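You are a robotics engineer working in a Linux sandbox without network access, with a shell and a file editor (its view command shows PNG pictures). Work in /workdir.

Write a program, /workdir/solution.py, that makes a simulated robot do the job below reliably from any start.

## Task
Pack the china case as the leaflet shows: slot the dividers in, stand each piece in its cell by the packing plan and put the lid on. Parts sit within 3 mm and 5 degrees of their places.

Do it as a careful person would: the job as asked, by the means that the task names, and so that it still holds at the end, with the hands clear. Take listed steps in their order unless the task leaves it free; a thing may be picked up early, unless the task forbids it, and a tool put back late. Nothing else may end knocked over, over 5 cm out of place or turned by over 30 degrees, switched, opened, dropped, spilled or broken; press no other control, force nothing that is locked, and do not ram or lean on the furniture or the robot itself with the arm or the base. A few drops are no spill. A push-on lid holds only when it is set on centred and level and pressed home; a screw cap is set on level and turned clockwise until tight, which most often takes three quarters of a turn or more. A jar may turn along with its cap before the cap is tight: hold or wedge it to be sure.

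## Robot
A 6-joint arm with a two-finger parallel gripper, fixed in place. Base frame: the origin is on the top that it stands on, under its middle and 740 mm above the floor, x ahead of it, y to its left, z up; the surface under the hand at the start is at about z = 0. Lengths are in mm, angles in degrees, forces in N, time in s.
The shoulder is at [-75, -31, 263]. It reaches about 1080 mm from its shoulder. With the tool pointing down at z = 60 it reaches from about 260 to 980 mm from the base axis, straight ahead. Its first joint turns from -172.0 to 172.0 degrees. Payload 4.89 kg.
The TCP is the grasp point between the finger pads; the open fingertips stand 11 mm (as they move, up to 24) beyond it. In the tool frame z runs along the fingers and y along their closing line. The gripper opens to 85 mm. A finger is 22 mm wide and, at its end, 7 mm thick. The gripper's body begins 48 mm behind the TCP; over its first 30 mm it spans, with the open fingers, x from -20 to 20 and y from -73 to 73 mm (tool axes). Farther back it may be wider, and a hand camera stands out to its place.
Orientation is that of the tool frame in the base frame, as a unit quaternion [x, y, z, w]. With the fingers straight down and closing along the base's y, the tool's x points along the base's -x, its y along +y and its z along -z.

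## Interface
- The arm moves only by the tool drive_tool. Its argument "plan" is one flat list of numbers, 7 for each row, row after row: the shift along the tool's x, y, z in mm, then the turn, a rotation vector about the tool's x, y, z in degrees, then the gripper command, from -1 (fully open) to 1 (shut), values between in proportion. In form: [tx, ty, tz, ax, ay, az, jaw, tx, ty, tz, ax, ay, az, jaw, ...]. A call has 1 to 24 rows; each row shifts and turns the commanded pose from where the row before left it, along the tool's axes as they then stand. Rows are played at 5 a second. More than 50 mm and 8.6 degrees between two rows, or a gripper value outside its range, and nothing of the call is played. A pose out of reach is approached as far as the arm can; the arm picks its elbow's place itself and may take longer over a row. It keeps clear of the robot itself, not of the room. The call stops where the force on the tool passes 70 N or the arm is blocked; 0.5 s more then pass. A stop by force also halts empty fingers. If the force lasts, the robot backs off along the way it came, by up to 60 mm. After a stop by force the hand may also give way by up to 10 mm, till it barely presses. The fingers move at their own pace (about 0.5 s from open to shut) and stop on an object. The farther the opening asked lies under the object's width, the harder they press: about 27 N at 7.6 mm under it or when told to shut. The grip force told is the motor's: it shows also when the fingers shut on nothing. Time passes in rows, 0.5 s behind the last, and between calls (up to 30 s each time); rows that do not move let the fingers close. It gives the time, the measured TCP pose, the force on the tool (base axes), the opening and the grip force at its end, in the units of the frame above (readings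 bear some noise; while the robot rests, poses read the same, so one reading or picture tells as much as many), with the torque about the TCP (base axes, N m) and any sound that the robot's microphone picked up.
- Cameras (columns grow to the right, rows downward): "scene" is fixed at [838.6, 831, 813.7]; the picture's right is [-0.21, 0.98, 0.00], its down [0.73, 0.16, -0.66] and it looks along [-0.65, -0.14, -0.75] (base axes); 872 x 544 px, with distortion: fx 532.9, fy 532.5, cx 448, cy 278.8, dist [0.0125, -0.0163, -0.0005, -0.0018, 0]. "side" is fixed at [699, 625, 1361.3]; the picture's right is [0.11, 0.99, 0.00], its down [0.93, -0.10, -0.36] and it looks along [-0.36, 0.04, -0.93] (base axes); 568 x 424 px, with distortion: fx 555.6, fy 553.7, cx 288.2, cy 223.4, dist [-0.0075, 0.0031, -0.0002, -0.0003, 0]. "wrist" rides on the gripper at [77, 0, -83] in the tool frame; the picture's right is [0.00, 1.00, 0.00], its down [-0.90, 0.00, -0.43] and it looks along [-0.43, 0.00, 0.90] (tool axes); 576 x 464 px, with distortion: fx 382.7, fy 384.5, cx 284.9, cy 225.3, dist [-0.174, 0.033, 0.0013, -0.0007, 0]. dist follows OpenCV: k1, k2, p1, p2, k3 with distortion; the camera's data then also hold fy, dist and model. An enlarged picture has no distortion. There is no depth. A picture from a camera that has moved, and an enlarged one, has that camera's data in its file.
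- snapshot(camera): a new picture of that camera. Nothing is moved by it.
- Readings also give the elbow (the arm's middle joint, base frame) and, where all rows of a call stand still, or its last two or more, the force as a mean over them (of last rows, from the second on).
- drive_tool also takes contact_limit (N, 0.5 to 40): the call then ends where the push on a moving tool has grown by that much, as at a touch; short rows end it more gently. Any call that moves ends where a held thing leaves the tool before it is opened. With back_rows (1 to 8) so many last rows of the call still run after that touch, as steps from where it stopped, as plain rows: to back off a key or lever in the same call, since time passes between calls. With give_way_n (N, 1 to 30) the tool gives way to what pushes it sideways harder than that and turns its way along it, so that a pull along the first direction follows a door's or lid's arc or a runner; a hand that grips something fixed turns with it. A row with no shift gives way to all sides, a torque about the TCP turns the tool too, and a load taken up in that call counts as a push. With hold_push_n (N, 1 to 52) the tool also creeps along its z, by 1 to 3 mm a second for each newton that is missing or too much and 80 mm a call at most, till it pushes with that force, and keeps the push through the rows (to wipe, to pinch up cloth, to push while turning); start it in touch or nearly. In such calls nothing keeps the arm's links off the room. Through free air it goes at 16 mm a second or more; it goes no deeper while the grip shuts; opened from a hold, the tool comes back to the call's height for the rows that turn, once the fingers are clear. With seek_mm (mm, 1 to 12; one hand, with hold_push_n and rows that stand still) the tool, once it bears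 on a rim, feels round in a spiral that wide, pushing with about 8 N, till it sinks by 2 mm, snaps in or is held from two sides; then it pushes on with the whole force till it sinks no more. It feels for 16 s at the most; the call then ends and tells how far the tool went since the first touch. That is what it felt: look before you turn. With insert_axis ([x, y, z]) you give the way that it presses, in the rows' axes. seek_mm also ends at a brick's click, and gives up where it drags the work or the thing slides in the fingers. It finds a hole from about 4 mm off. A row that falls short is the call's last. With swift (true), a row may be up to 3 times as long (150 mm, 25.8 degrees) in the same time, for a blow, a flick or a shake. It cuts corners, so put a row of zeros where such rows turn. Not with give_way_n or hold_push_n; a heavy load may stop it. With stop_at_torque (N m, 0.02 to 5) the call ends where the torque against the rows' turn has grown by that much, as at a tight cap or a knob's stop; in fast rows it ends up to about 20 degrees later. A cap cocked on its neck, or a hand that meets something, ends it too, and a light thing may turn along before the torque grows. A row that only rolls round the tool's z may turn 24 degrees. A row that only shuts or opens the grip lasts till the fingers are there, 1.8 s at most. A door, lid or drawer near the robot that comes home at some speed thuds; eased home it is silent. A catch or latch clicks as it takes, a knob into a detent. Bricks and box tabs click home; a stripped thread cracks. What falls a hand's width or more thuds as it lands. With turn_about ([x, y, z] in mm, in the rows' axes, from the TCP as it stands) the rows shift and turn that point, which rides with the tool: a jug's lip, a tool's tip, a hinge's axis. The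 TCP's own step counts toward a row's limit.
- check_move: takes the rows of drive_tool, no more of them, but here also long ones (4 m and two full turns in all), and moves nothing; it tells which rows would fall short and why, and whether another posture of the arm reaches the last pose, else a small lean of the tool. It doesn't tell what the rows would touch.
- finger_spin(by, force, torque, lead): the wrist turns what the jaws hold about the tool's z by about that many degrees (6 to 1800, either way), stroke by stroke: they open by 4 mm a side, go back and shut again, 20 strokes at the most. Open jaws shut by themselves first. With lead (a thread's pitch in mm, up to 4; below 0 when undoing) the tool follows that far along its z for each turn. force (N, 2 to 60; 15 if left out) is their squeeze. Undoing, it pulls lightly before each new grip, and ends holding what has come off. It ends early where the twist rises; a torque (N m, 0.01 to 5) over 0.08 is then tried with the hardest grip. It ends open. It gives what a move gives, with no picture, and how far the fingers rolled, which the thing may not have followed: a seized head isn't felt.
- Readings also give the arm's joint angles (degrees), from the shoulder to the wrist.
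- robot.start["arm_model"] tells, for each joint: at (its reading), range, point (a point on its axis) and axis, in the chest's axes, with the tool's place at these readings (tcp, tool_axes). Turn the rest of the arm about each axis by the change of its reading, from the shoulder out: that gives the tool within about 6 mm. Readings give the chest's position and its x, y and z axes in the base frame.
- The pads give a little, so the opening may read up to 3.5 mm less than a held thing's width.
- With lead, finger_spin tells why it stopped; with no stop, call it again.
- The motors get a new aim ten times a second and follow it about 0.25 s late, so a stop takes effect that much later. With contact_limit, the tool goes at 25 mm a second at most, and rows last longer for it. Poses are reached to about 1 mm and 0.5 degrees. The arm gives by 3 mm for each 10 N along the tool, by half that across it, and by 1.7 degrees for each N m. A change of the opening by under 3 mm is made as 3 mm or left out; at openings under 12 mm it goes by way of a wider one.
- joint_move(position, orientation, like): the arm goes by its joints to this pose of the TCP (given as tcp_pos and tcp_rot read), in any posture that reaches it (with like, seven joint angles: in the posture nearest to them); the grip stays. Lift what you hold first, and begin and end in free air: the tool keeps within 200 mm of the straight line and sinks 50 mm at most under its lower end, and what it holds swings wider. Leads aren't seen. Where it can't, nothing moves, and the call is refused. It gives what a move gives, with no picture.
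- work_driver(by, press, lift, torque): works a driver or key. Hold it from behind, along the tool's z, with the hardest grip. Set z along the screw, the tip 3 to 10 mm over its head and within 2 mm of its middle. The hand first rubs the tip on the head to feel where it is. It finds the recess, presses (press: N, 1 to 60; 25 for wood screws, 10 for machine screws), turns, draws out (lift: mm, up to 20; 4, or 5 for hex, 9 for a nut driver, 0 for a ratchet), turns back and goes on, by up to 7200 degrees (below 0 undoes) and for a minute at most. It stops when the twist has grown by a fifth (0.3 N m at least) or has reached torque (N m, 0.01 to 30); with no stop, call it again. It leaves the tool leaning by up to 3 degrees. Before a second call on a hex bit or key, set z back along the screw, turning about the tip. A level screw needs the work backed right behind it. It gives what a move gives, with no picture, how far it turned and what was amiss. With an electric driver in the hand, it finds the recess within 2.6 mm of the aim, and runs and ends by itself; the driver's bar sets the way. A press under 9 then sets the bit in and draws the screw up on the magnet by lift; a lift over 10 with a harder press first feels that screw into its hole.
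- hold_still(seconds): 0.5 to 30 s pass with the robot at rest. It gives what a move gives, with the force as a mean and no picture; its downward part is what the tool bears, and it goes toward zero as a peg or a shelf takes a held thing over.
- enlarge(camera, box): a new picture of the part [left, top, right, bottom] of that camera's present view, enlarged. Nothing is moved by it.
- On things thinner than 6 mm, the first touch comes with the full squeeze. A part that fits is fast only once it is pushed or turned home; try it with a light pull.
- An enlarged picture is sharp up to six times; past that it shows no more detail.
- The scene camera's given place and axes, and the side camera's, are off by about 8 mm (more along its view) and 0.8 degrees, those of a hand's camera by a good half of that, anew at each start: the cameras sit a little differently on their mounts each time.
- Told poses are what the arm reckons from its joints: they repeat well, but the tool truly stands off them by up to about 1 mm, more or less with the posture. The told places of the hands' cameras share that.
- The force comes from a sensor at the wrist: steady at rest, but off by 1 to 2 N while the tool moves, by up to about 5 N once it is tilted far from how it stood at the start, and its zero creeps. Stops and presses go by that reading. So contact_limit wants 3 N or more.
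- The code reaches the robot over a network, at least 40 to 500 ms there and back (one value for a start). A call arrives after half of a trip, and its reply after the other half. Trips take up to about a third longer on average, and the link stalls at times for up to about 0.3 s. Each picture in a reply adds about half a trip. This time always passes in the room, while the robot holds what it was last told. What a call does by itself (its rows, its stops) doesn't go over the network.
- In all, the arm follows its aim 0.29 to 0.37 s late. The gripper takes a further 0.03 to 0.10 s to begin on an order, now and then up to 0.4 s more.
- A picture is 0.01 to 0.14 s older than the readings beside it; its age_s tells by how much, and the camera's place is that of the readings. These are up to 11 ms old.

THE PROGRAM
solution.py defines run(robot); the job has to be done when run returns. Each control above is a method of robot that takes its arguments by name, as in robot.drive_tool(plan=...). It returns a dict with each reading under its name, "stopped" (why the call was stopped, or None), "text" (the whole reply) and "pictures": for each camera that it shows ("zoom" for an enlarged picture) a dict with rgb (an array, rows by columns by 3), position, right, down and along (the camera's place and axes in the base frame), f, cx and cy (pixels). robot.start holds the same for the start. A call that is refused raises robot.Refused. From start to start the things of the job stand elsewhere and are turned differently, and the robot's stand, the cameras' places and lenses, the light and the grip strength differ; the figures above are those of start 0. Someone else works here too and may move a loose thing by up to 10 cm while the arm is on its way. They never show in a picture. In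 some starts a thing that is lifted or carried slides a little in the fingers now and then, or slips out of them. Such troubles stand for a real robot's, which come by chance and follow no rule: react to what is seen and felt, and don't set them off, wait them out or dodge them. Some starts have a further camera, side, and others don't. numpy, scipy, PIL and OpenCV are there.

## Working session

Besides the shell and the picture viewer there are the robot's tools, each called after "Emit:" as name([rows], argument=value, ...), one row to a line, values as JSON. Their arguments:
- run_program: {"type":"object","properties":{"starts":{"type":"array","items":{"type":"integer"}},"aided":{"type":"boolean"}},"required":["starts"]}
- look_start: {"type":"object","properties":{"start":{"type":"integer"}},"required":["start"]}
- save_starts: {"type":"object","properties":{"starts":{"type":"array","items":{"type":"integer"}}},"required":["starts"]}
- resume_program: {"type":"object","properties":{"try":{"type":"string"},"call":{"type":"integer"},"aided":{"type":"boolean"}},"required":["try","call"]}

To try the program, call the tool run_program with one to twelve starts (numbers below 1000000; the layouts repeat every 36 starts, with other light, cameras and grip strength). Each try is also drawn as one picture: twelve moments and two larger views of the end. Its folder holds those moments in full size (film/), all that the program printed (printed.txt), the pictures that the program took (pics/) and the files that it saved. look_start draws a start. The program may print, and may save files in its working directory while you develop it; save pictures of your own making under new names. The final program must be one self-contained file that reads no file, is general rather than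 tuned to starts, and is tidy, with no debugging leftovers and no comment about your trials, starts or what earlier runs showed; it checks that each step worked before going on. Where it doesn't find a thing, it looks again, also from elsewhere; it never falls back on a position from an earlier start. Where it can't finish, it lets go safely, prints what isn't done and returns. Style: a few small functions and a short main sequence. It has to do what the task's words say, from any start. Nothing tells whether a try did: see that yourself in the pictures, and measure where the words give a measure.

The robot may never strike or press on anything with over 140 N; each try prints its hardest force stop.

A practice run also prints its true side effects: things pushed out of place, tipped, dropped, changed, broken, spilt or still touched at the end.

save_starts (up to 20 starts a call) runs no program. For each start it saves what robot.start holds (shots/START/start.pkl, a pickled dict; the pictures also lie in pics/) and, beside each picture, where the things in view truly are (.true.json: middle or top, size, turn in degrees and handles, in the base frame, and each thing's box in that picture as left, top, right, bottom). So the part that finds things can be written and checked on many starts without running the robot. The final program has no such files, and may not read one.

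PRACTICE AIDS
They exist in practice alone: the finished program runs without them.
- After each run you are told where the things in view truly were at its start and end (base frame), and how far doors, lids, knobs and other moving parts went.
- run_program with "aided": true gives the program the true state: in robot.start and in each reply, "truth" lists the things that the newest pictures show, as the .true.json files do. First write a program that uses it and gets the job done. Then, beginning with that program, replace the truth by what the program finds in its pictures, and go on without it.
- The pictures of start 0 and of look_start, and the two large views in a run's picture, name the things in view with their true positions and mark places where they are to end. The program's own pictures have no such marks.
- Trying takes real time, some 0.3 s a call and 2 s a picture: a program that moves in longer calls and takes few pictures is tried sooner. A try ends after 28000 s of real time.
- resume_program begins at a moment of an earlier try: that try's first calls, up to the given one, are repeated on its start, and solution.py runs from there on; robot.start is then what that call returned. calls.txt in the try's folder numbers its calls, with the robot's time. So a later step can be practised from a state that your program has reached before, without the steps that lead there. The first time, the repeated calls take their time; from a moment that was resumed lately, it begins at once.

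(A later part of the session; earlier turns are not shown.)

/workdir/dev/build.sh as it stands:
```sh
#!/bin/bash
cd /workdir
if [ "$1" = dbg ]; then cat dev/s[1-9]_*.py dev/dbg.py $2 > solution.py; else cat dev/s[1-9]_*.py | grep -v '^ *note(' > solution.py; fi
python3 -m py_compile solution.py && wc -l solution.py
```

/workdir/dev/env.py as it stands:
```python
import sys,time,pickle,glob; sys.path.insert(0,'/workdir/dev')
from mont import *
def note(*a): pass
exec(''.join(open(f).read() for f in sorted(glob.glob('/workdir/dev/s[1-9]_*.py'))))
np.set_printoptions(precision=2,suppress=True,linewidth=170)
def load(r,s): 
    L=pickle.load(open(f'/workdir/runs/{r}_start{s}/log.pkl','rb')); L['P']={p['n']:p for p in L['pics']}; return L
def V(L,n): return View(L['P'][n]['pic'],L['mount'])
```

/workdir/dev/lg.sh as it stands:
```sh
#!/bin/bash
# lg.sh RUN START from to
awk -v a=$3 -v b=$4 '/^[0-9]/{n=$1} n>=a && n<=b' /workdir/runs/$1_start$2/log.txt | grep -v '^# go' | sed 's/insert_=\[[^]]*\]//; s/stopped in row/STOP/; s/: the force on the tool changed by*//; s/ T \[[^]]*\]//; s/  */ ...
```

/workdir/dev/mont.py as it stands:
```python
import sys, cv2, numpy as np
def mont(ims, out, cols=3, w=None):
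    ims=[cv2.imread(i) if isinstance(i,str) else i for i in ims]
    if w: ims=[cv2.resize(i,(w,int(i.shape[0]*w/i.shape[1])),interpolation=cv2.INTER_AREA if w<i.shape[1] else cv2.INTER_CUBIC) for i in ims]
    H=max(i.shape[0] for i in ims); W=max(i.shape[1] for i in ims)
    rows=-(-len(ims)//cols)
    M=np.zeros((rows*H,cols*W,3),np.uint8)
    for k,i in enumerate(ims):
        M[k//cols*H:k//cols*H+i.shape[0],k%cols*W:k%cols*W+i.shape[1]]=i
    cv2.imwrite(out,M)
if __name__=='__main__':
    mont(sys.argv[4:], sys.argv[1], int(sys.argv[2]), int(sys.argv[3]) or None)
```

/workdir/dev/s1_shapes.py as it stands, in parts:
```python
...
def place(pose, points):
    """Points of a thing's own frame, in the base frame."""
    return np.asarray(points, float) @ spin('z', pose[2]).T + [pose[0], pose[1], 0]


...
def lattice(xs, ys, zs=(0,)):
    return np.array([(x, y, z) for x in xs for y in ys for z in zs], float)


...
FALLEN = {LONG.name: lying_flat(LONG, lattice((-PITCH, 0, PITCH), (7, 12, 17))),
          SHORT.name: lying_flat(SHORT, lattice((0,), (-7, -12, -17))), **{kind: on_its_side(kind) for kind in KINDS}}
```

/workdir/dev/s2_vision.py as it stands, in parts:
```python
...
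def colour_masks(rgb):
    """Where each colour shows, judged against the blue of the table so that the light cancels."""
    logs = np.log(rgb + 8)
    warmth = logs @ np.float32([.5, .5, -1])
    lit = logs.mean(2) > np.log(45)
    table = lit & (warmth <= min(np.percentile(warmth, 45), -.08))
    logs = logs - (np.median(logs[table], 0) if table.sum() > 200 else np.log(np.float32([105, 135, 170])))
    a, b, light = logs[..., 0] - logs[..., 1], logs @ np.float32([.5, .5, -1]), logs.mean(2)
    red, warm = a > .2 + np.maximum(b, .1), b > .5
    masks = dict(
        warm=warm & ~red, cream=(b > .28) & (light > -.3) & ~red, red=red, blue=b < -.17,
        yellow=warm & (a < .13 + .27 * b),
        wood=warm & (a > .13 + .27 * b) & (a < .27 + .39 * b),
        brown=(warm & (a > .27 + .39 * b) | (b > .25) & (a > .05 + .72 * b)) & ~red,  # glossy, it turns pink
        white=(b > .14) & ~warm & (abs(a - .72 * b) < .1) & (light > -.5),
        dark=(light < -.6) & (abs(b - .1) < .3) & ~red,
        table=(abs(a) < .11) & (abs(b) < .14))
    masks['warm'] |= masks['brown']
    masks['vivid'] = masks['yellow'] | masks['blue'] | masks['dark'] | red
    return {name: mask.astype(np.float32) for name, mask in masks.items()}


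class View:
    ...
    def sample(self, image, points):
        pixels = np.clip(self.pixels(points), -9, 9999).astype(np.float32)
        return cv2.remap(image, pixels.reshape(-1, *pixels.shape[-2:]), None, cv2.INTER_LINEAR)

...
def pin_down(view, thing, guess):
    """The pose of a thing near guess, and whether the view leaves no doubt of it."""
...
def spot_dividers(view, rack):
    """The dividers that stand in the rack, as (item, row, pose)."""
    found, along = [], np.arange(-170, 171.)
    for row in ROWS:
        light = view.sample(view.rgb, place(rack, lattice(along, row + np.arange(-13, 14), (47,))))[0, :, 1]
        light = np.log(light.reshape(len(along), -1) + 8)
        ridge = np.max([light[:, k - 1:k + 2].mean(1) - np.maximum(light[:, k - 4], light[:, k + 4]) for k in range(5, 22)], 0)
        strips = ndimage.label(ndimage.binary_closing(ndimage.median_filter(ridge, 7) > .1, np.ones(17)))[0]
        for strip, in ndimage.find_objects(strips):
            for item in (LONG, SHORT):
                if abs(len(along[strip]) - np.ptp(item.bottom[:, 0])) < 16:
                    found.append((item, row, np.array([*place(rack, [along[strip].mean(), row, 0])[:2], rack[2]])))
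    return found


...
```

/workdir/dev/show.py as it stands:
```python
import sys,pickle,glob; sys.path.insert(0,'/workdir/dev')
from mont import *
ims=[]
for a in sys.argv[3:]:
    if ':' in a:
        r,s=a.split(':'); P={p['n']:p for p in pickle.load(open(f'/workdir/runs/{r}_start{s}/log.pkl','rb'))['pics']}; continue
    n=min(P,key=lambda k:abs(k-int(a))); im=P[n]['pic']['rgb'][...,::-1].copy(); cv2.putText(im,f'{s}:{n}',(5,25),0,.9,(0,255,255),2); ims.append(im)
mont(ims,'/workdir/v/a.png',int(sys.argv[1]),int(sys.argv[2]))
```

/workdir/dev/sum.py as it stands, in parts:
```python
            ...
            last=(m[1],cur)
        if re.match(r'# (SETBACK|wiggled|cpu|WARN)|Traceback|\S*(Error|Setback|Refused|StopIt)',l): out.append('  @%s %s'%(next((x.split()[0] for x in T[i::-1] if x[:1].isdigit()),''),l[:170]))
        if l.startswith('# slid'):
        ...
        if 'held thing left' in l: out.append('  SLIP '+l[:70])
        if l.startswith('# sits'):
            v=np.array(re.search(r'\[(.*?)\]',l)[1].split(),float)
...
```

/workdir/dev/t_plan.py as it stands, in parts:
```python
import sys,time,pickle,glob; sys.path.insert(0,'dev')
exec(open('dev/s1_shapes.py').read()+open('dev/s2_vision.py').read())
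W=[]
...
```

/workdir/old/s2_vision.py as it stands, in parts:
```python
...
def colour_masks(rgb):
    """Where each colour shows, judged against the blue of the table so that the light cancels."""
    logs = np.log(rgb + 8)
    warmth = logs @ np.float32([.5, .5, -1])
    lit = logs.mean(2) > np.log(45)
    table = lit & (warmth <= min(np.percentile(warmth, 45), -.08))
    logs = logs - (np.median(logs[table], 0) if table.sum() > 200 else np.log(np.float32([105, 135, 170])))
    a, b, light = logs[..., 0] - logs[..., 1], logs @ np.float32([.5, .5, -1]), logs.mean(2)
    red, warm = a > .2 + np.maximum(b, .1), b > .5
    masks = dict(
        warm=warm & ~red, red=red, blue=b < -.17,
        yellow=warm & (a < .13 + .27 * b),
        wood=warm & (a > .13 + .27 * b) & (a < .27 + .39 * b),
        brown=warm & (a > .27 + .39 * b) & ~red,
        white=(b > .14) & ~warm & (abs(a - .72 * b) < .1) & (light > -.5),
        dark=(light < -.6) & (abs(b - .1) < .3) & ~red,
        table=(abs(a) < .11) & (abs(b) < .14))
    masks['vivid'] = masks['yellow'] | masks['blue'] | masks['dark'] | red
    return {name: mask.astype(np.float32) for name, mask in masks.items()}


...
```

View /workdir/v/a.png

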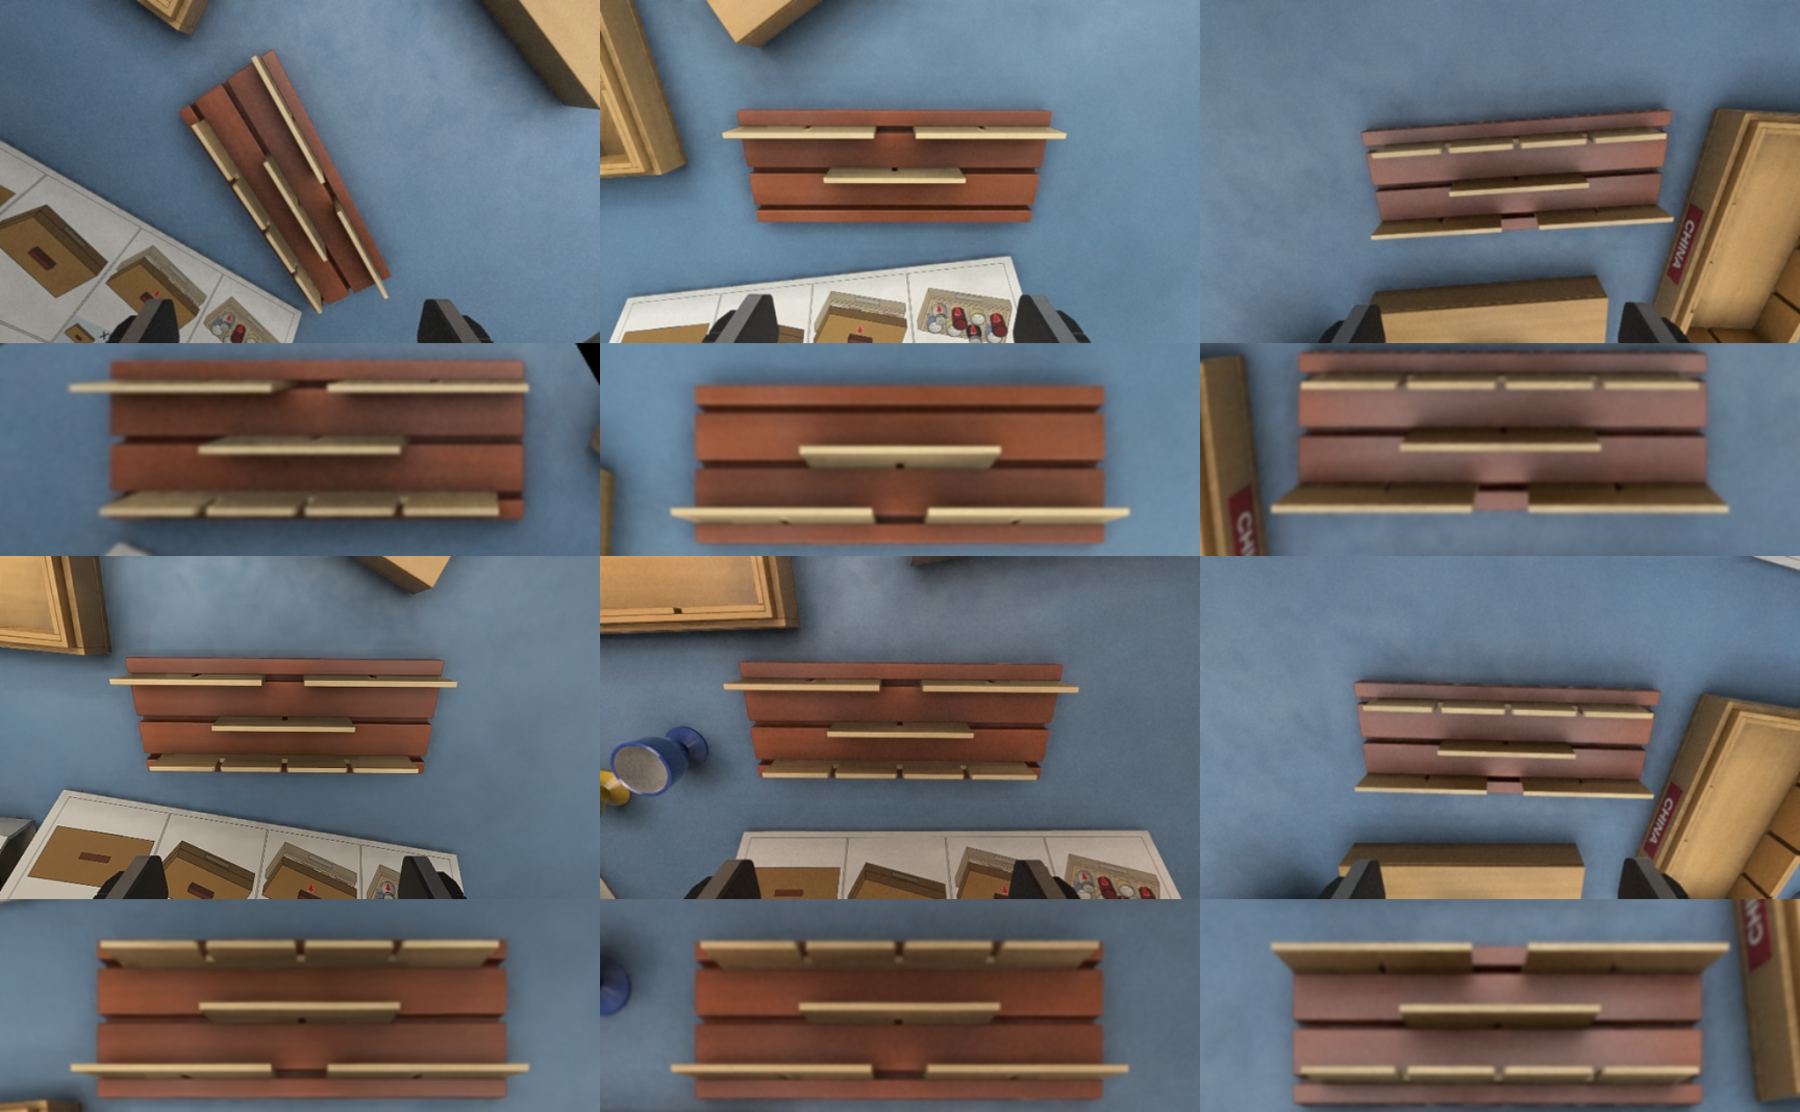

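```bash
cd /workdir; python3 - <<'E'
p='dev/s2_vision.py'; s=open(p).read()
a=s.index("        light = view.sample(view.rgb, place(rack, lattice(along, row"); e=s.index("        for strip, in ndimage")
s=s[:a]+'''        lanes = place(rack, lattice(along, row + np.arange(-13, 14), (47,))).reshape(len(along), -1, 3)
        light = ndimage.uniform_filter(np.log(view.sample(view.rgb, lanes)[..., :2] + 8), (3, 2, 1))
        ridge = np.minimum(*((light[:, 4:-4] - beside).max(2) for beside in (light[:, :-8], light[:, 8:])))
        ridge = (ridge * (view.sample(view.masks['tan'], lanes)[:, 4:-4] > .5)).max(1)
        strips = ndimage.label(ndimage.binary_closing(ndimage.median_filter(ridge, 7) > .1, np.ones(13)))[0]
'''+s[e:]
s=s.replace("warm=warm & ~red, cream=(b > .28) & (light > -.3) & ~red, red=red","warm=warm & ~red, red=red")
s=s.replace("    masks['warm'] |= masks['brown']\n","    masks['warm'] |= masks['brown']\n    masks['tan'] = (b > .28) & (light > -.45) & ~red & ~masks['brown']\n")
open(p,'w').write(s)
p='dev/s1_shapes.py'; s=open(p).read()
s=s.replace("'cream'","'tan'")
open(p,'w').write(s)
E
python3 dev/t_rack.py
```

```text
128 0 [1.1  3.04 6.  ]
```

```bash
cd /workdir; for t in .05 .2 .3; do sed "s/median_filter(ridge, 7) > .1/median_filter(ridge, 7) > $t/" dev/s2_vision.py > /tmp/s2.py; sed "1a exec(open('/tmp/s2.py').read())" dev/t_rack.py > /tmp/t2.py; echo $t $(python3 /tmp/t2.py | tail -1); done
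cat > /tmp/t.py <<'E'
exec(open('/workdir/dev/env.py').read())
import re
for r,s in (('016',1),('016',2),('022',0),('022',11),('022',22)):
    L=load(r,s); T=open(f'/workdir/runs/{r}_start{s}/log.txt').read()
    for n,name,q,pose in re.findall(r'(\d+) pic wrist.*\n# pin fallen (\w+ divider) \[(.*?)\] \[(.*?)\]',T):
        if max(map(float,q.split()))>1.5:
            Q=[]; note=lambda *a: Q.append(a[2]); pin_down(V(L,int(n)),FALLEN[name][0],np.array(pose.split(),float)); print(r,s,name,q,Q[0])
E
python3 /tmp/t.py; dev/build.sh dbg
```

```text
.05 128 0 [1.14 3.04 6. ]
.2 128 2 [1.09 2.59 6.03]
.3 128 9 [1.06 2.72 6.03]
016 1 long divider 1.9 1.9 1.7 [1.93 1.93 1.73]
016 2 long divider 1.88 1.88 1.68 [1.9 1.9 1.7]
022 0 long divider 1.73 1.73 1.93 [1.94 1.94 1.74]
022 0 short divider 1.94 1.94 1.74 [1.94 1.94 1.74]
022 11 long divider 1.93 1.93 1.73 [1.93 1.93 1.73]
022 11 short divider 1.95 1.95 1.75 [1.95 1.95 1.75]
022 22 long divider 1.69 1.71 1.91 [1.94 1.94 1.74]
022 22 short divider 1.91 1.91 1.71 [1.91 1.91 1.71]
1330 solution.py
```

Emit:
run_program(starts=[9,10,11,48,49,50,52,58], aided=true)

```text
start 9: the program ran to its end; ended at 788 s after 652 calls; force stops 0; side effects: none; picture: runs/023_start9/film.png
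truly, at the start (base frame, mm): china case middle [568.0, -203.0, 25.0], turned 19.0 degrees; long divider middle [511.0, 139.0, 26.0], turned -56.0 degrees; short divider middle [412.0, 161.0, 26.0], turned -56.0 degrees; short divider middle [493.0, 39.0, 26.0], turned -56.0 degrees; short divider middle [481.0, 120.0, 26.0], turned -56.0 degrees; egg cup middle [596.0, -428.0, 31.0], turned -37.0 degrees; egg cup middle [795.0, -320.0, 31.0], turned 140.0 degrees; egg cup middle [930.0, -379.0, 31.0], turned -37.0 degrees; egg cup middle [711.0, -77.0, 31.0], turned -76.0 degrees; cordial cup middle [836.0, -247.0, 32.0], turned -174.0 degrees; cordial cup middle [675.0, -323.0, 32.0], turned 75.0 degrees; salt shaker middle [824.0, -463.0, 33.0], turned -77.0 degrees; pepper shaker middle [1014.0, -367.0, 33.0], turned -51.0 degrees; china case lid middle [293.0, -27.0, 33.0], turned -38.0 degrees
truly, at the end (base frame, mm): china case middle [566.0, -204.0, 25.0], turned 19.0 degrees; long divider middle [567.0, -205.0, 29.0], turned 19.0 degrees; short divider middle [513.0, -222.0, 29.0], turned -71.0 degrees; short divider middle [620.0, -187.0, 29.0], turned -71.0 degrees; egg cup middle [637.0, -152.0, 39.0], turned -79.0 degrees; egg cup middle [478.0, -205.0, 39.0], turned 99.0 degrees; egg cup middle [584.0, -170.0, 39.0], turned -79.0 degrees; egg cup middle [548.0, -240.0, 39.0], turned -116.0 degrees; cordial cup middle [496.0, -257.0, 40.0], turned 143.0 degrees; cordial cup middle [601.0, -221.0, 40.0], turned 35.0 degrees; salt shaker middle [654.0, -204.0, 41.0], turned -177.0 degrees; pepper shaker middle [530.0, -186.0, 41.0], turned 33.0 degrees; china case lid middle [567.0, -205.0, 73.0], turned 19.0 degrees

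start 10: the program ran to its end; ended at 928 s after 564 calls; force stops 0; side effects: none; picture: runs/023_start10/film.png
truly, at the start (base frame, mm): china case middle [593.0, -168.0, 25.0], turned -41.0 degrees; long divider middle [484.0, 165.0, 26.0], turned -46.0 degrees; short divider middle [383.0, 169.0, 26.0], turned -46.0 degrees; short divider middle [484.0, 63.0, 26.0], turned -46.0 degrees; short divider middle [459.0, 140.0, 26.0], turned -46.0 degrees; egg cup middle [962.0, -295.0, 31.0], turned 172.0 degrees; egg cup middle [911.0, -444.0, 31.0], turned -41.0 degrees; egg cup middle [819.0, -513.0, 31.0], turned -107.0 degrees; egg cup middle [1054.0, -324.0, 31.0], turned -172.0 degrees; cordial cup middle [685.0, -402.0, 32.0], turned -52.0 degrees; cordial cup middle [598.0, -354.0, 32.0], turned 67.0 degrees; salt shaker middle [851.0, -317.0, 33.0], turned 164.0 degrees; pepper shaker middle [428.0, -193.0, 33.0], turned 110.0 degrees; china case lid middle [349.0, -24.0, 33.0], turned -37.0 degrees; leaflet middle [737.0, 176.0, 133.0], turned -42.0 degrees; divider rack middle [459.0, 140.0, 9.0], turned -46.0 degrees
truly, at the end (base frame, mm): china case middle [594.0, -169.0, 25.0], turned -41.0 degrees; long divider middle [594.0, -169.0, 29.0], turned -41.0 degrees; short divider middle [552.0, -133.0, 29.0], turned -131.0 degrees; short divider middle [636.0, -206.0, 29.0], turned -131.0 degrees; short divider middle [593.0, -169.0, 29.0], turned -131.0 degrees; egg cup middle [549.0, -93.0, 39.0], turned 139.0 degrees; egg cup middle [675.0, -203.0, 39.0], turned -58.0 degrees; egg cup middle [633.0, -166.0, 39.0], turned -90.0 degrees; egg cup middle [554.0, -172.0, 39.0], turned -159.0 degrees; cordial cup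 middle [596.0, -209.0, 40.0], turned -92.0 degrees; cordial cup middle [512.0, -135.0, 40.0], turned 27.0 degrees; salt shaker middle [639.0, -244.0, 41.0], turned 123.0 degrees; pepper shaker middle [592.0, -128.0, 41.0], turned 69.0 degrees; china case lid middle [595.0, -169.0, 73.0], turned -41.0 degrees; leaflet middle [737.0, 176.0, 133.0], turned -42.0 degrees

start 11: the program ran to its end; ended at 628 s after 529 calls; force stops 0; side effects: none; picture: runs/023_start11/film.png
truly, at the start (base frame, mm): china case middle [552.0, -96.0, 25.0], turned -134.0 degrees; long divider middle [443.0, 134.0, 26.0], turned -37.0 degrees; short divider middle [343.0, 122.0, 26.0], turned -37.0 degrees; short divider middle [459.0, 34.0, 26.0], turned -37.0 degrees; short divider middle [422.0, 106.0, 26.0], turned -37.0 degrees; egg cup middle [890.0, -260.0, 31.0], turned 50.0 degrees; egg cup middle [541.0, -427.0, 31.0], turned -126.0 degrees; egg cup middle [775.0, -478.0, 31.0], turned -10.0 degrees; egg cup middle [757.0, -115.0, 31.0], turned 130.0 degrees; cordial cup middle [695.0, -320.0, 32.0], turned 55.0 degrees; cordial cup middle [868.0, -394.0, 32.0], turned 97.0 degrees; salt shaker middle [605.0, -276.0, 33.0], turned -91.0 degrees; pepper shaker middle [789.0, -183.0, 33.0], turned 63.0 degrees; china case lid middle [280.0, -21.0, 33.0], turned -36.0 degrees; divider rack middle [422.0, 106.0, 9.0], turned -37.0 degrees; leaflet middle [643.0, 273.0, 133.0], turned -48.0 degrees
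truly, at the end (base frame, mm): china case middle [554.0, -96.0, 25.0], turned -134.0 degrees; long divider middle [554.0, -96.0, 29.0], turned 46.0 degrees; short divider middle [593.0, -56.0, 29.0], turned -44.0 degrees; short divider middle [515.0, -137.0, 29.0], turned -44.0 degrees; short divider middle [554.0, -96.0, 29.0], turned -44.0 degrees; egg cup middle [630.0, -55.0, 39.0], turned 74.0 degrees; egg cup middle [517.0, -176.0, 39.0], turned -166.0 degrees; egg cup middle [553.0, -57.0, 39.0], turned -51.0 degrees; egg cup middle [555.0, -136.0, 39.0], turned 90.0 degrees; cordial cup middle [591.0, -15.0, 40.0], turned 17.0 degrees; cordial cup middle [515.0, -97.0, 40.0], turned 56.0 degrees; salt shaker middle [476.0, -135.0, 41.0], turned -129.0 degrees; pepper shaker middle [594.0, -95.0, 41.0], turned 23.0 degrees; china case lid middle [553.0, -97.0, 73.0], turned 46.0 degrees; divider rack middle [422.0, 106.0, 9.0], turned -37.0 degrees; leaflet middle [643.0, 273.0, 133.0], turned -48.0 degrees

start 48: the program ran to its end; ended at 646 s after 536 calls; force stops 0; side effects: none; picture: runs/023_start48/film.png
truly, at the start (base frame, mm): china case middle [700.0, -192.0, 25.0], turned -117.0 degrees; long divider middle [493.0, 76.0, 26.0], turned -43.0 degrees; short divider middle [392.0, 74.0, 26.0], turned -43.0 degrees; short divider middle [499.0, -25.0, 26.0], turned -43.0 degrees; short divider middle [469.0, 50.0, 26.0], turned -43.0 degrees; egg cup middle [842.0, -265.0, 31.0], turned -60.0 degrees; egg cup middle [963.0, -517.0, 31.0], turned -38.0 degrees; egg cup middle [940.0, -213.0, 31.0], turned -43.0 degrees; egg cup middle [720.0, -549.0, 31.0], turned -87.0 degrees; cordial cup middle [746.0,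 -388.0, 32.0], turned -109.0 degrees; cordial cup middle [909.0, -357.0, 32.0], turned 61.0 degrees; salt shaker middle [1029.0, -316.0, 33.0], turned -129.0 degrees; pepper shaker middle [683.0, -456.0, 33.0], turned 84.0 degrees; china case lid middle [347.0, -79.0, 33.0], turned 150.0 degrees; divider rack middle [469.0, 50.0, 9.0], turned -43.0 degrees; leaflet middle [774.0, 143.0, 133.0], turned -44.0 degrees
truly, at the end (base frame, mm): china case middle [701.0, -193.0, 25.0], turned -117.0 degrees; long divider middle [702.0, -193.0, 29.0], turned -117.0 degrees; short divider middle [727.0, -144.0, 29.0], turned 153.0 degrees; short divider middle [676.0, -243.0, 29.0], turned 153.0 degrees; short divider middle [702.0, -193.0, 29.0], turned 153.0 degrees; egg cup middle [764.0, -131.0, 39.0], turned -101.0 degrees; egg cup middle [688.0, -280.0, 39.0], turned -9.0 degrees; egg cup middle [714.0, -231.0, 39.0], turned -3.0 degrees; egg cup middle [690.0, -156.0, 39.0], turned -88.0 degrees; cordial cup middle [664.0, -205.0, 40.0], turned -149.0 degrees; cordial cup middle [716.0, -106.0, 40.0], turned 42.0 degrees; salt shaker middle [639.0, -255.0, 41.0], turned -108.0 degrees; pepper shaker middle [739.0, -181.0, 41.0], turned 43.0 degrees; china case lid middle [701.0, -193.0, 73.0], turned 63.0 degrees; leaflet middle [774.0, 143.0, 133.0], turned -44.0 degrees

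start 49: the program ran to its end; ended at 756 s after 568 calls; force stops 0; side effects: none; picture: runs/023_start49/film.png
truly, at the start (base frame, mm): china case middle [581.0, -175.0, 25.0], turned -112.0 degrees; long divider middle [483.0, 164.0, 26.0], turned -36.0 degrees; short divider middle [383.0, 150.0, 26.0], turned -36.0 degrees; short divider middle [502.0, 64.0, 26.0], turned -36.0 degrees; short divider middle [463.0, 135.0, 26.0], turned -36.0 degrees; egg cup middle [866.0, -131.0, 31.0], turned 147.0 degrees; egg cup middle [955.0, -337.0, 31.0], turned 139.0 degrees; egg cup middle [863.0, -568.0, 31.0], turned -161.0 degrees; egg cup middle [747.0, -256.0, 31.0], turned -19.0 degrees; cordial cup middle [710.0, -596.0, 32.0], turned -56.0 degrees; cordial cup middle [882.0, -306.0, 32.0], turned -28.0 degrees; salt shaker middle [752.0, -383.0, 33.0], turned -141.0 degrees; pepper shaker middle [836.0, -216.0, 33.0], turned 79.0 degrees; china case lid middle [331.0, -47.0, 33.0], turned -56.0 degrees; leaflet middle [718.0, 181.0, 133.0], turned -49.0 degrees; divider rack middle [463.0, 135.0, 9.0], turned -36.0 degrees
truly, at the end (base frame, mm): china case middle [582.0, -175.0, 25.0], turned -112.0 degrees; long divider middle [581.0, -175.0, 29.0], turned -112.0 degrees; short divider middle [602.0, -123.0, 29.0], turned 158.0 degrees; short divider middle [560.0, -226.0, 29.0], turned 158.0 degrees; short divider middle [582.0, -175.0, 29.0], turned 158.0 degrees; egg cup middle [576.0, -263.0, 39.0], turned 114.0 degrees; egg cup middle [639.0, -107.0, 39.0], turned 136.0 degrees; egg cup middle [596.0, -210.0, 39.0], turned 163.0 degrees; egg cup middle [567.0, -137.0, 39.0], turned -61.0 degrees; cordial cup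 middle [544.0, -190.0, 40.0], turned -98.0 degrees; cordial cup middle [588.0, -86.0, 40.0], turned 14.0 degrees; salt shaker middle [524.0, -242.0, 41.0], turned -91.0 degrees; pepper shaker middle [618.0, -159.0, 41.0], turned 121.0 degrees; china case lid middle [581.0, -174.0, 73.0], turned -112.0 degrees; leaflet middle [718.0, 181.0, 133.0], turned -49.0 degrees

start 50: the program ran to its end; ended at 860 s after 654 calls; force stops 0; side effects: none; picture: runs/023_start50/film.png
truly, at the start (base frame, mm): china case middle [604.0, -180.0, 25.0], turned -46.0 degrees; long divider middle [497.0, 162.0, 26.0], turned -22.0 degrees; short divider middle [403.0, 125.0, 26.0], turned -22.0 degrees; short divider middle [539.0, 70.0, 26.0], turned -22.0 degrees; short divider middle [484.0, 130.0, 26.0], turned -22.0 degrees; egg cup middle [789.0, -269.0, 31.0], turned -61.0 degrees; egg cup middle [560.0, -396.0, 31.0], turned 44.0 degrees; egg cup middle [677.0, -499.0, 31.0], turned -31.0 degrees; egg cup middle [706.0, -321.0, 31.0], turned -88.0 degrees; cordial cup middle [759.0, -169.0, 32.0], turned -127.0 degrees; cordial cup middle [893.0, -163.0, 32.0], turned 66.0 degrees; salt shaker middle [748.0, -44.0, 33.0], turned 14.0 degrees; pepper shaker middle [502.0, -247.0, 33.0], turned 152.0 degrees; china case lid middle [306.0, -146.0, 33.0], turned -61.0 degrees
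truly, at the end (base frame, mm): china case middle [604.0, -181.0, 25.0], turned -46.0 degrees; long divider middle [603.0, -182.0, 29.0], turned 134.0 degrees; short divider middle [564.0, -141.0, 29.0], turned 44.0 degrees; short divider middle [643.0, -222.0, 29.0], turned 44.0 degrees; short divider middle [603.0, -182.0, 29.0], turned 44.0 degrees; egg cup middle [682.0, -223.0, 39.0], turned -109.0 degrees; egg cup middle [565.0, -102.0, 39.0], turned 1.0 degrees; egg cup middle [563.0, -181.0, 39.0], turned -73.0 degrees; egg cup middle [643.0, -182.0, 39.0], turned -130.0 degrees; cordial cup middle [602.0, -221.0, 40.0], turned -168.0 degrees; cordial cup middle [525.0, -140.0, 40.0], turned 28.0 degrees; salt shaker middle [642.0, -262.0, 41.0], turned -28.0 degrees; pepper shaker middle [605.0, -142.0, 41.0], turned 114.0 degrees; china case lid middle [603.0, -181.0, 73.0], turned -46.0 degrees

start 52: the program ran to its end; ended at 660 s after 443 calls; force stops 0; side effects: none; picture: runs/023_start52/film.png
truly, at the start (base frame, mm): china case middle [585.0, -261.0, 25.0], turned -179.0 degrees; long divider middle [854.0, -426.0, 26.0], turned 155.0 degrees; short divider middle [950.0, -393.0, 26.0], turned 155.0 degrees; short divider middle [817.0, -332.0, 26.0], turned 155.0 degrees; short divider middle [869.0, -394.0, 26.0], turned 155.0 degrees; egg cup middle [652.0, -142.0, 31.0], turned 159.0 degrees; egg cup middle [323.0, -311.0, 31.0], turned -99.0 degrees; egg cup middle [188.0, -274.0, 31.0], turned -117.0 degrees; egg cup middle [447.0, -454.0, 31.0], turned 136.0 degrees; cordial cup middle [478.0, -100.0, 32.0], turned -175.0 degrees; cordial cup middle [250.0, -17.0, 32.0], turned -59.0 degrees; salt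 shaker middle [251.0, -397.0, 33.0], turned 39.0 degrees; pepper shaker middle [137.0, -370.0, 33.0], turned 164.0 degrees; china case lid middle [901.0, -99.0, 33.0], turned 176.0 degrees
truly, at the end (base frame, mm): china case middle [584.0, -261.0, 25.0], turned -179.0 degrees; long divider middle [858.0, -418.0, 26.0], turned 155.0 degrees; short divider middle [954.0, -385.0, 26.0], turned 154.0 degrees; short divider middle [822.0, -323.0, 26.0], turned 154.0 degrees; short divider middle [874.0, -384.0, 26.0], turned 154.0 degrees; egg cup middle [652.0, -142.0, 31.0], turned 159.0 degrees; egg cup middle [323.0, -311.0, 31.0], turned -99.0 degrees; egg cup middle [188.0, -274.0, 31.0], turned -117.0 degrees; egg cup middle [447.0, -454.0, 31.0], turned 136.0 degrees; cordial cup middle [478.0, -100.0, 32.0], turned -175.0 degrees; cordial cup middle [250.0, -17.0, 32.0], turned -59.0 degrees; salt shaker middle [251.0, -397.0, 33.0], turned 39.0 degrees; pepper shaker middle [137.0, -370.0, 33.0], turned 164.0 degrees; china case lid middle [901.0, -99.0, 33.0], turned 176.0 degrees; leaflet middle [750.0, -608.0, 133.0], turned -180.0 degrees; divider rack middle [873.0, -386.0, 9.0], turned 154.0 degrees
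Stopped, as the long divider does not go into its slots. Not done: long divider, short divider, short divider, short divider, yellow egg cup, yellow egg cup, blue egg cup, blue egg cup, pepper shaker, salt shaker, cordial cup, cordial cup, lid.

start 58: the program ran to its end; ended at 975 s after 737 calls; force stops 0; side effects: none; picture: runs/023_start58/film.png
truly, at the start (base frame, mm): china case middle [691.0, 165.0, 25.0], turned -46.0 degrees; long divider middle [929.0, 245.0, 26.0], turned -148.0 degrees; short divider middle [955.0, 343.0, 26.0], turned -148.0 degrees; short divider middle [830.0, 267.0, 26.0], turned -148.0 degrees; short divider middle [911.0, 275.0, 26.0], turned -148.0 degrees; egg cup middle [420.0, 38.0, 31.0], turned -50.0 degrees; egg cup middle [423.0, -299.0, 31.0], turned -105.0 degrees; egg cup middle [229.0, -64.0, 31.0], turned -80.0 degrees; egg cup middle [330.0, 68.0, 31.0], turned 75.0 degrees; cordial cup middle [499.0, -59.0, 32.0], turned -91.0 degrees; cordial cup middle [552.0, 112.0, 32.0], turned 47.0 degrees; salt shaker middle [272.0, -158.0, 33.0], turned -37.0 degrees; pepper shaker middle [589.0, 24.0, 33.0], turned -45.0 degrees; china case lid middle [768.0, 462.0, 33.0], turned -161.0 degrees
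truly, at the end (base frame, mm): china case middle [692.0, 164.0, 25.0], turned -46.0 degrees; long divider middle [692.0, 164.0, 29.0], turned 134.0 degrees; short divider middle [731.0, 123.0, 29.0], turned -136.0 degrees; short divider middle [653.0, 204.0, 29.0], turned -136.0 degrees; short divider middle [692.0, 164.0, 29.0], turned -136.0 degrees; egg cup middle [770.0, 123.0, 39.0], turned -91.0 degrees; egg cup middle [654.0, 245.0, 39.0], turned -96.0 degrees; egg cup middle [731.0, 162.0, 39.0], turned -89.0 degrees; egg cup middle [651.0, 165.0, 39.0], turned 35.0 degrees; cordial cup middle [613.0, 206.0, 40.0], turned -132.0 degrees; cordial cup middle [690.0, 124.0, 40.0], turned 6.0 degrees; salt shaker middle [729.0, 85.0, 41.0], turned -46.0 degrees; pepper shaker middle [692.0, 203.0, 41.0], turned -86.0 degrees; china case lid middle [692.0, 164.0, 73.0], turned 134.0 degrees; packing plan middle [647.0, -137.0, 113.0], turned -141.0 degrees; leaflet middle [987.0, 62.0, 133.0], turned -135.0 degrees
```

```bash
cd /workdir; sed -i "s/        if l.startswith('# sits'):/        if l.startswith('# sits') and float(l.split()[-1])+float(l.split()[-2])>1.0:/; s/cpu|WARN/WARN/" dev/sum.py; python3 dev/sum.py 023 60 | grep -v "SHIFT" | sed 's/  */ /g; s/# //' | cut -c1-110 | awk '/^==/{printf "\n%s",$0; next}{printf "%s;",$0}' | cut -c1-1500; echo; dev/lg.sh 023 52 76 105 150 | grep -v "^# NO"
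```

```text
== 023_start9 @89 wiggled 1 1.0; @174 wiggled 1 0.9; @217 wiggled 1 10.8; slid blue egg cup [-0.1 -0. 4.3 0. ] 0.76 0 egg cup [ 0.4 0.5 -33.8] yaw 35 tilt 0; SLIP 394 t482 r6 [ 823.4 -464.6 155.7] h-76.0 F [0.7, -0.7, 0.2] T [0.11,; @394 SETBACK the salt shaker slipped out of the fingers; @569 SETBACK the cordial cup is no longer there; sits [-1.5 0.3] dark 0.93 0.9; slid lid [ -2.4 -0. -2.3 -13.8] 0.42 -20 china case lid [ -0.1 1.1 -36.3] yaw -1 tilt 13; @632 WARN tight [4.];
== 023_start10 @89 wiggled 1 1.4; @175 wiggled 1 2.2; @219 wiggled 1 5.0; sits [ 1.9 -0.4] blue 0.9 0.92;
== 023_start11 @89 wiggled 1 0.7; @174 wiggled 1 3.1; sits [-1.3 -0.8] blue 0.78 0.98; slid lid [ -0.8 0. -3.7 -10.8] 0.54 -20 china case lid [ -0.7 0. -37.1] yaw -1 tilt 11;
== 023_start48 @134 wiggled 1 26.5; @136 wiggled 1.6 13.2; @270 SETBACK the yellow egg cup is no longer there;
== 023_start49 @130 wiggled 1 0.6; @212 wiggled 1 -0.4; slid yellow egg cup [-0.3 -0. 3. -0. ] 0.7 -20 egg cup [ -3.3 -0.4 -37.8] yaw 49 tilt 1; sits [-0.6 1.6] yellow 0.92 0.79; sits [ 1.8 -0.3] blue 0.88 0.83; @393 SETBACK the pepper shaker is no longer there; sits [-0.7 1.6] yellow 0.93 0.75;
== 023_start50 slid long divider [-2.6 -0. -0. 0. ] 0.79 0 long divider [ 36.6 -0. -25.8] yaw 0 tilt 4; @90 wiggled 1 10.8; @178 wiggled 1 6.2; SLIP 209 t300 r7 [519. 76.4 152.2] h157.7 F [1.0, 0.3, 0.8] T [-0.04, 0.; @209 SETBACK the short divider slipped out of the fingers; @236 SETBACK something is in the way at the short divider; sits [-1.6 -1.1] yellow 0.93 0.96; slid yellow egg cup [-0.1 -0. 4.4 0. ] 0.81 0 egg cup [ 0.3 -0.6 -33.4] yaw -72 tilt 1; sits [-1.8 0.6] blue 0.82 0.92; @456 SETBACK the pepper shaker is no longer there; slid cordial cup [ 0.7 -0. -11.1 -0. ] 0.83 0 cordial cup [ 0.9 -0.9 -47.9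] yaw 29 tilt 1; SLIP 602 t795 r6 [ 306.3 -147.7 140. ] h-61.2 F [0.9, 0.9, 0.1] T [-0.13,; @602 SETBACK the lid slipped out of the fingers;
== 023_start52 slid long divider [-7. -0. -0. -0.] 0.42 0 long divider [ 36.7 -0.4 -22.3] yaw 0 tilt 0; @93 wiggled 1 15.7; @95 wiggled 1.6 15.4; @97 wiggled 2.4 15.5; @97 SETBACK the long divider does not go into its slots; @107 wiggled 1 5.0; @109 wiggled 1.6 0.3; slid long divider [-7.5 -0. -0. -0. ] 0.48 0 long divider [ 36.6 -0.4 -22. ] yaw 0 tilt 0; @149 wiggled 1 15.7; @151 wiggled 1.6 15.6; @153 wiggled 2.4 15.6; @153 SETBACK the long divider does not go into its slots; @163 wiggled 1 5.4; @165 wiggled 1.6 0.3; slid long divider [-7.7 0. 0. 0. ] 0.5 0 long divider [ 35.2 -0.6 -26.7] yaw -0 tilt 5; @205 wiggled 1 16.0; @207 wiggled 1.6 15.8; @209 wiggled 2.4 15.8; @209 SETBACK the long divider does not go into its slots; @219 wiggled 1 1.8; slid long divider [-6.7 -0. -0. -0. ] 0.43 0 long divider [ 35.8 -0.7 -22.7] yaw 0 tilt 0; @259 wiggled 1 15.7; @261 wiggled 1.6 15.7; @263 wiggled 2.4 15.7; @263 SETBACK the long divider does not go into its slots; @273 wiggled 1 1.8; slid long divider [-7.5 0. -0. -0. ] 0.43 0 long divider [ 36.6 -0.9 -22. ] yaw 0 tilt 0; @314 wiggled 1 15.6; @316 wiggled 1.6 15.6; @318 wiggled 2.4 15.7; @318 SETBACK the long divider does not go into its slots; @328 wiggled 1 0.7; slid long divider [-7. -0. -0. -0.] 0.42 0 long divider [ 36.3 -1. -22.2] yaw 0 tilt 0; @369 wiggled 1 15.6; @371 wiggled 1.6 15.7; @373 wiggled 2.4 15.7; @373 SETBACK the long divider does not go into its slots;
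== 023_start58 @130 wiggled 1 -0.3; slid short divider [-10.7 0. 0. -0. ] 0.88 0 short divider [-19. -0.2 -21.5] yaw -0 tilt 0; @172 wiggled 1 41.5; @174 wiggled 1.6 41.2; @176 wiggled 2.4 40.8; @176 SETBACK the short divider does not go into its slots; slid short divider [-11.3 0. 0. -0. ] 0.89 0 short divider [-19.7 0.3 -21.8] yaw -0 tilt 1; @226 wiggled 1 41.6; @228 wiggled 1.6 41.5; @230 wiggled 2.4 41.7; @230 SETBACK the short divider does not go into its slots; @240 wiggled 1 1.2; slid short divider [-10.8 0. -0. -0. ] 0.86 0 short divider [-18.7 0.2 -22.5] yaw 0 tilt 0; @281 wiggled 1 42.0; @283 wiggled 1.6 42.0; @285 wiggled 2.4 41.9; @285 SETBACK the short divider does not go into its slots; @334 wiggled 1 0.3; @377 wiggled 1 0.3; SLIP 685 t914 r6 [768.3 462. 138.7] h18.2 F [-0.3, -0.2, 0.2] T [0.04, -0; @685 SETBACK the lid slipped out of the fingers;

76 t65 r3 [ 820.5 -410.2 97.8] h-24.5 F [-0.2, -0.3, 0.7] o 19.9 
77 t66 r1 [ 821.1 -410.7 93.4] h-25.1 F [-0.6, 0.0, 0.4] o 19.9 
78 t69 r10 contact=4 [ 821.1 -411.2 48. ] h-24.5 F [-0.6, 0.3, 0.4] o 19.9 
79 t70 r1 [ 821.3 -411.1 48.4] h-24.5 F [-0.5, 0.1, 0.4] o 3.9 | long divider [ 35.9 -0. -22.4] yaw -1 tilt 0
# gripped long divider
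80 t72 r7 [ 821.3 -410.6 170. ] h-25.0 F [-0.2, -0.4, -0.3] o 3.9 | long divider [ 36.1 -0.2 -22. ] yaw -0 tilt 0
84 t75 r9 [ 567.3 -261. 168.3] h0.7 F [-0.2, 0.2, 0.2] o 3.9 | long divider [ 35.7 -0.4 -22.3] yaw 0 tilt 0
85 pic wrist | long divider [ 36.7 -0.4 -22.3] yaw 0 tilt 0
# still [ 0.12 0.26 -0. ] [0.89]
# slid long divider [-7. -0. -0. -0.] 0.42 0
87 t76 r1 [ 556.3 -262. 170.3] h0.6 F [-0.3, -0.3, -0.1] o 3.9 | long divider [ 35.7 -0.4 -22.3] yaw 0 tilt 0
88 t80 r14 contact=4 [ 555.2 -261.7 104.5] h0.6 F [-0.8, -0.3, 0.6] o 3.9 | long divider [ 35.8 -0.7 -22.5] yaw 0 tilt 0
89 t81 r2 [ 555.7 -261.1 105.2] h0.6 F [-0.5, -0.5, -0.2] o 3.9 | long divider [ 35.3 -0.3 -23.2] yaw 0 tilt 0
90 t82 r2 [ 555.7 -262.4 104.3] h0.5 F [-0.5, -0.3, -0.1] o 3.9 | long divider [ 36.3 0.1 -22.3] yaw -0 tilt 0
91 t87 r24 contact=3 [ 556.2 -262.1 66.7] h1.0 F [-0.6, -0.1, 1.2] o 3.9 STOP 21 | long divider [ 35.8 -0.5 -16.7] yaw -0 tilt 11
92 t92 r24 hold_pu=3.5 [ 555.8 -262.5 66.7] h0.3 F [-1.3, 0.2, 1.5] o 3.9 | long divider [ 35.2 -0.7 -16.7] yaw -0 tilt 11
93 t93 r9 contact=3 [ 555.9 -262.5 66.7] h0.3 F [-0.7, -0.1, 0.8] o 3.9 STOP 2 | long divider [ 35.1 -0.7 -16.7] yaw -0 tilt 11
# wiggled 1 15.7
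94 t98 r24 hold_pu=3.5 [ 555.4 -263. 66.4] h0.8 F [-2.1, -0.3, 4.4] o 3.9 | long divider [ 35.6 -0.5 -16.4] yaw -1 tilt 11
95 t100 r9 contact=3 [ 555.4 -263. 66.4] h0.7 F [-1.0, -0.1, 0.4] o 3.9 STOP 2 | long divider [ 35.6 -0.4 -16.4] yaw 0 tilt 11
# wiggled 1.6 15.4
96 t105 r24 hold_pu=3.5 [ 555.2 -263. 66.5] h0.7 F [-2.2, 0.1, 4.1] o 3.9 | long divider [ 35.8 -0.4 -16.5] yaw 0 tilt 11
97 t106 r9 contact=3 [ 555.2 -262.8 66.5] h0.7 F [-1.2, 0.0, 0.8] o 3.9 STOP 3 | long divider [ 35.8 -0.6 -16.5] yaw 0 tilt 11
# wiggled 2.4 15.5
# seated 15.5
# SETBACK the long divider does not go into its slots
98 t107 r1 [ 556.1 -262.3 66.7] h0.7 F [-1.0, 0.2, 0.9] o 3.9 | long divider [ 35.9 -0.1 -16.7] yaw 0 tilt 11
99 t110 r11 [ 555.5 -261.5 170.1] h0.7 F [-0.6, -0.4, -0.4] o 3.9 | long divider [ 35.5 0.1 -16.1] yaw 0 tilt 11
101 t113 r9 [ 821.8 -410.4 170.2] h-24.6 F [-0.9, 0.5, -0.2] o 3.9 | long divider [ 35.8 -0.8 -16.2] yaw -0 tilt 11
102 t117 r20 contact=4 [ 821.6 -410.6 72.4] h-25.1 F [-0.8, -0.6, 0.6] o 3.9 | long divider [ 35.9 -0.2 -16.4] yaw 0 tilt 11
103 t118 r2 [ 821. -410.1 71.9] h-24.5 F [-0.4, -0.2, 0.5] o 3.9 | long divider [ 35.3 -0.3 -16.9] yaw -1 tilt 11
104 t120 r2 [ 820.8 -410.8 71.8] h-25.1 F [-0.5, 0.1, 0.0] o 3.9 | long divider [ 35.6 -0.1 -15.8] yaw 0 tilt 11
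105 t122 r13 contact=3 [ 821.3 -411.2 63.3] h-25.1 F [-0.8, -0.2, 0.1] o 3.9 STOP 7 | long divider [ 36.3 -0.5 -17.3] yaw 0 tilt 10
```

```bash
cd /workdir; python3 dev/show.py 4 480 023:52 85 023:58 166 120 023:50 82 023:9 84 128 023:48 128 023:10 84
```

```text
(no output)
```

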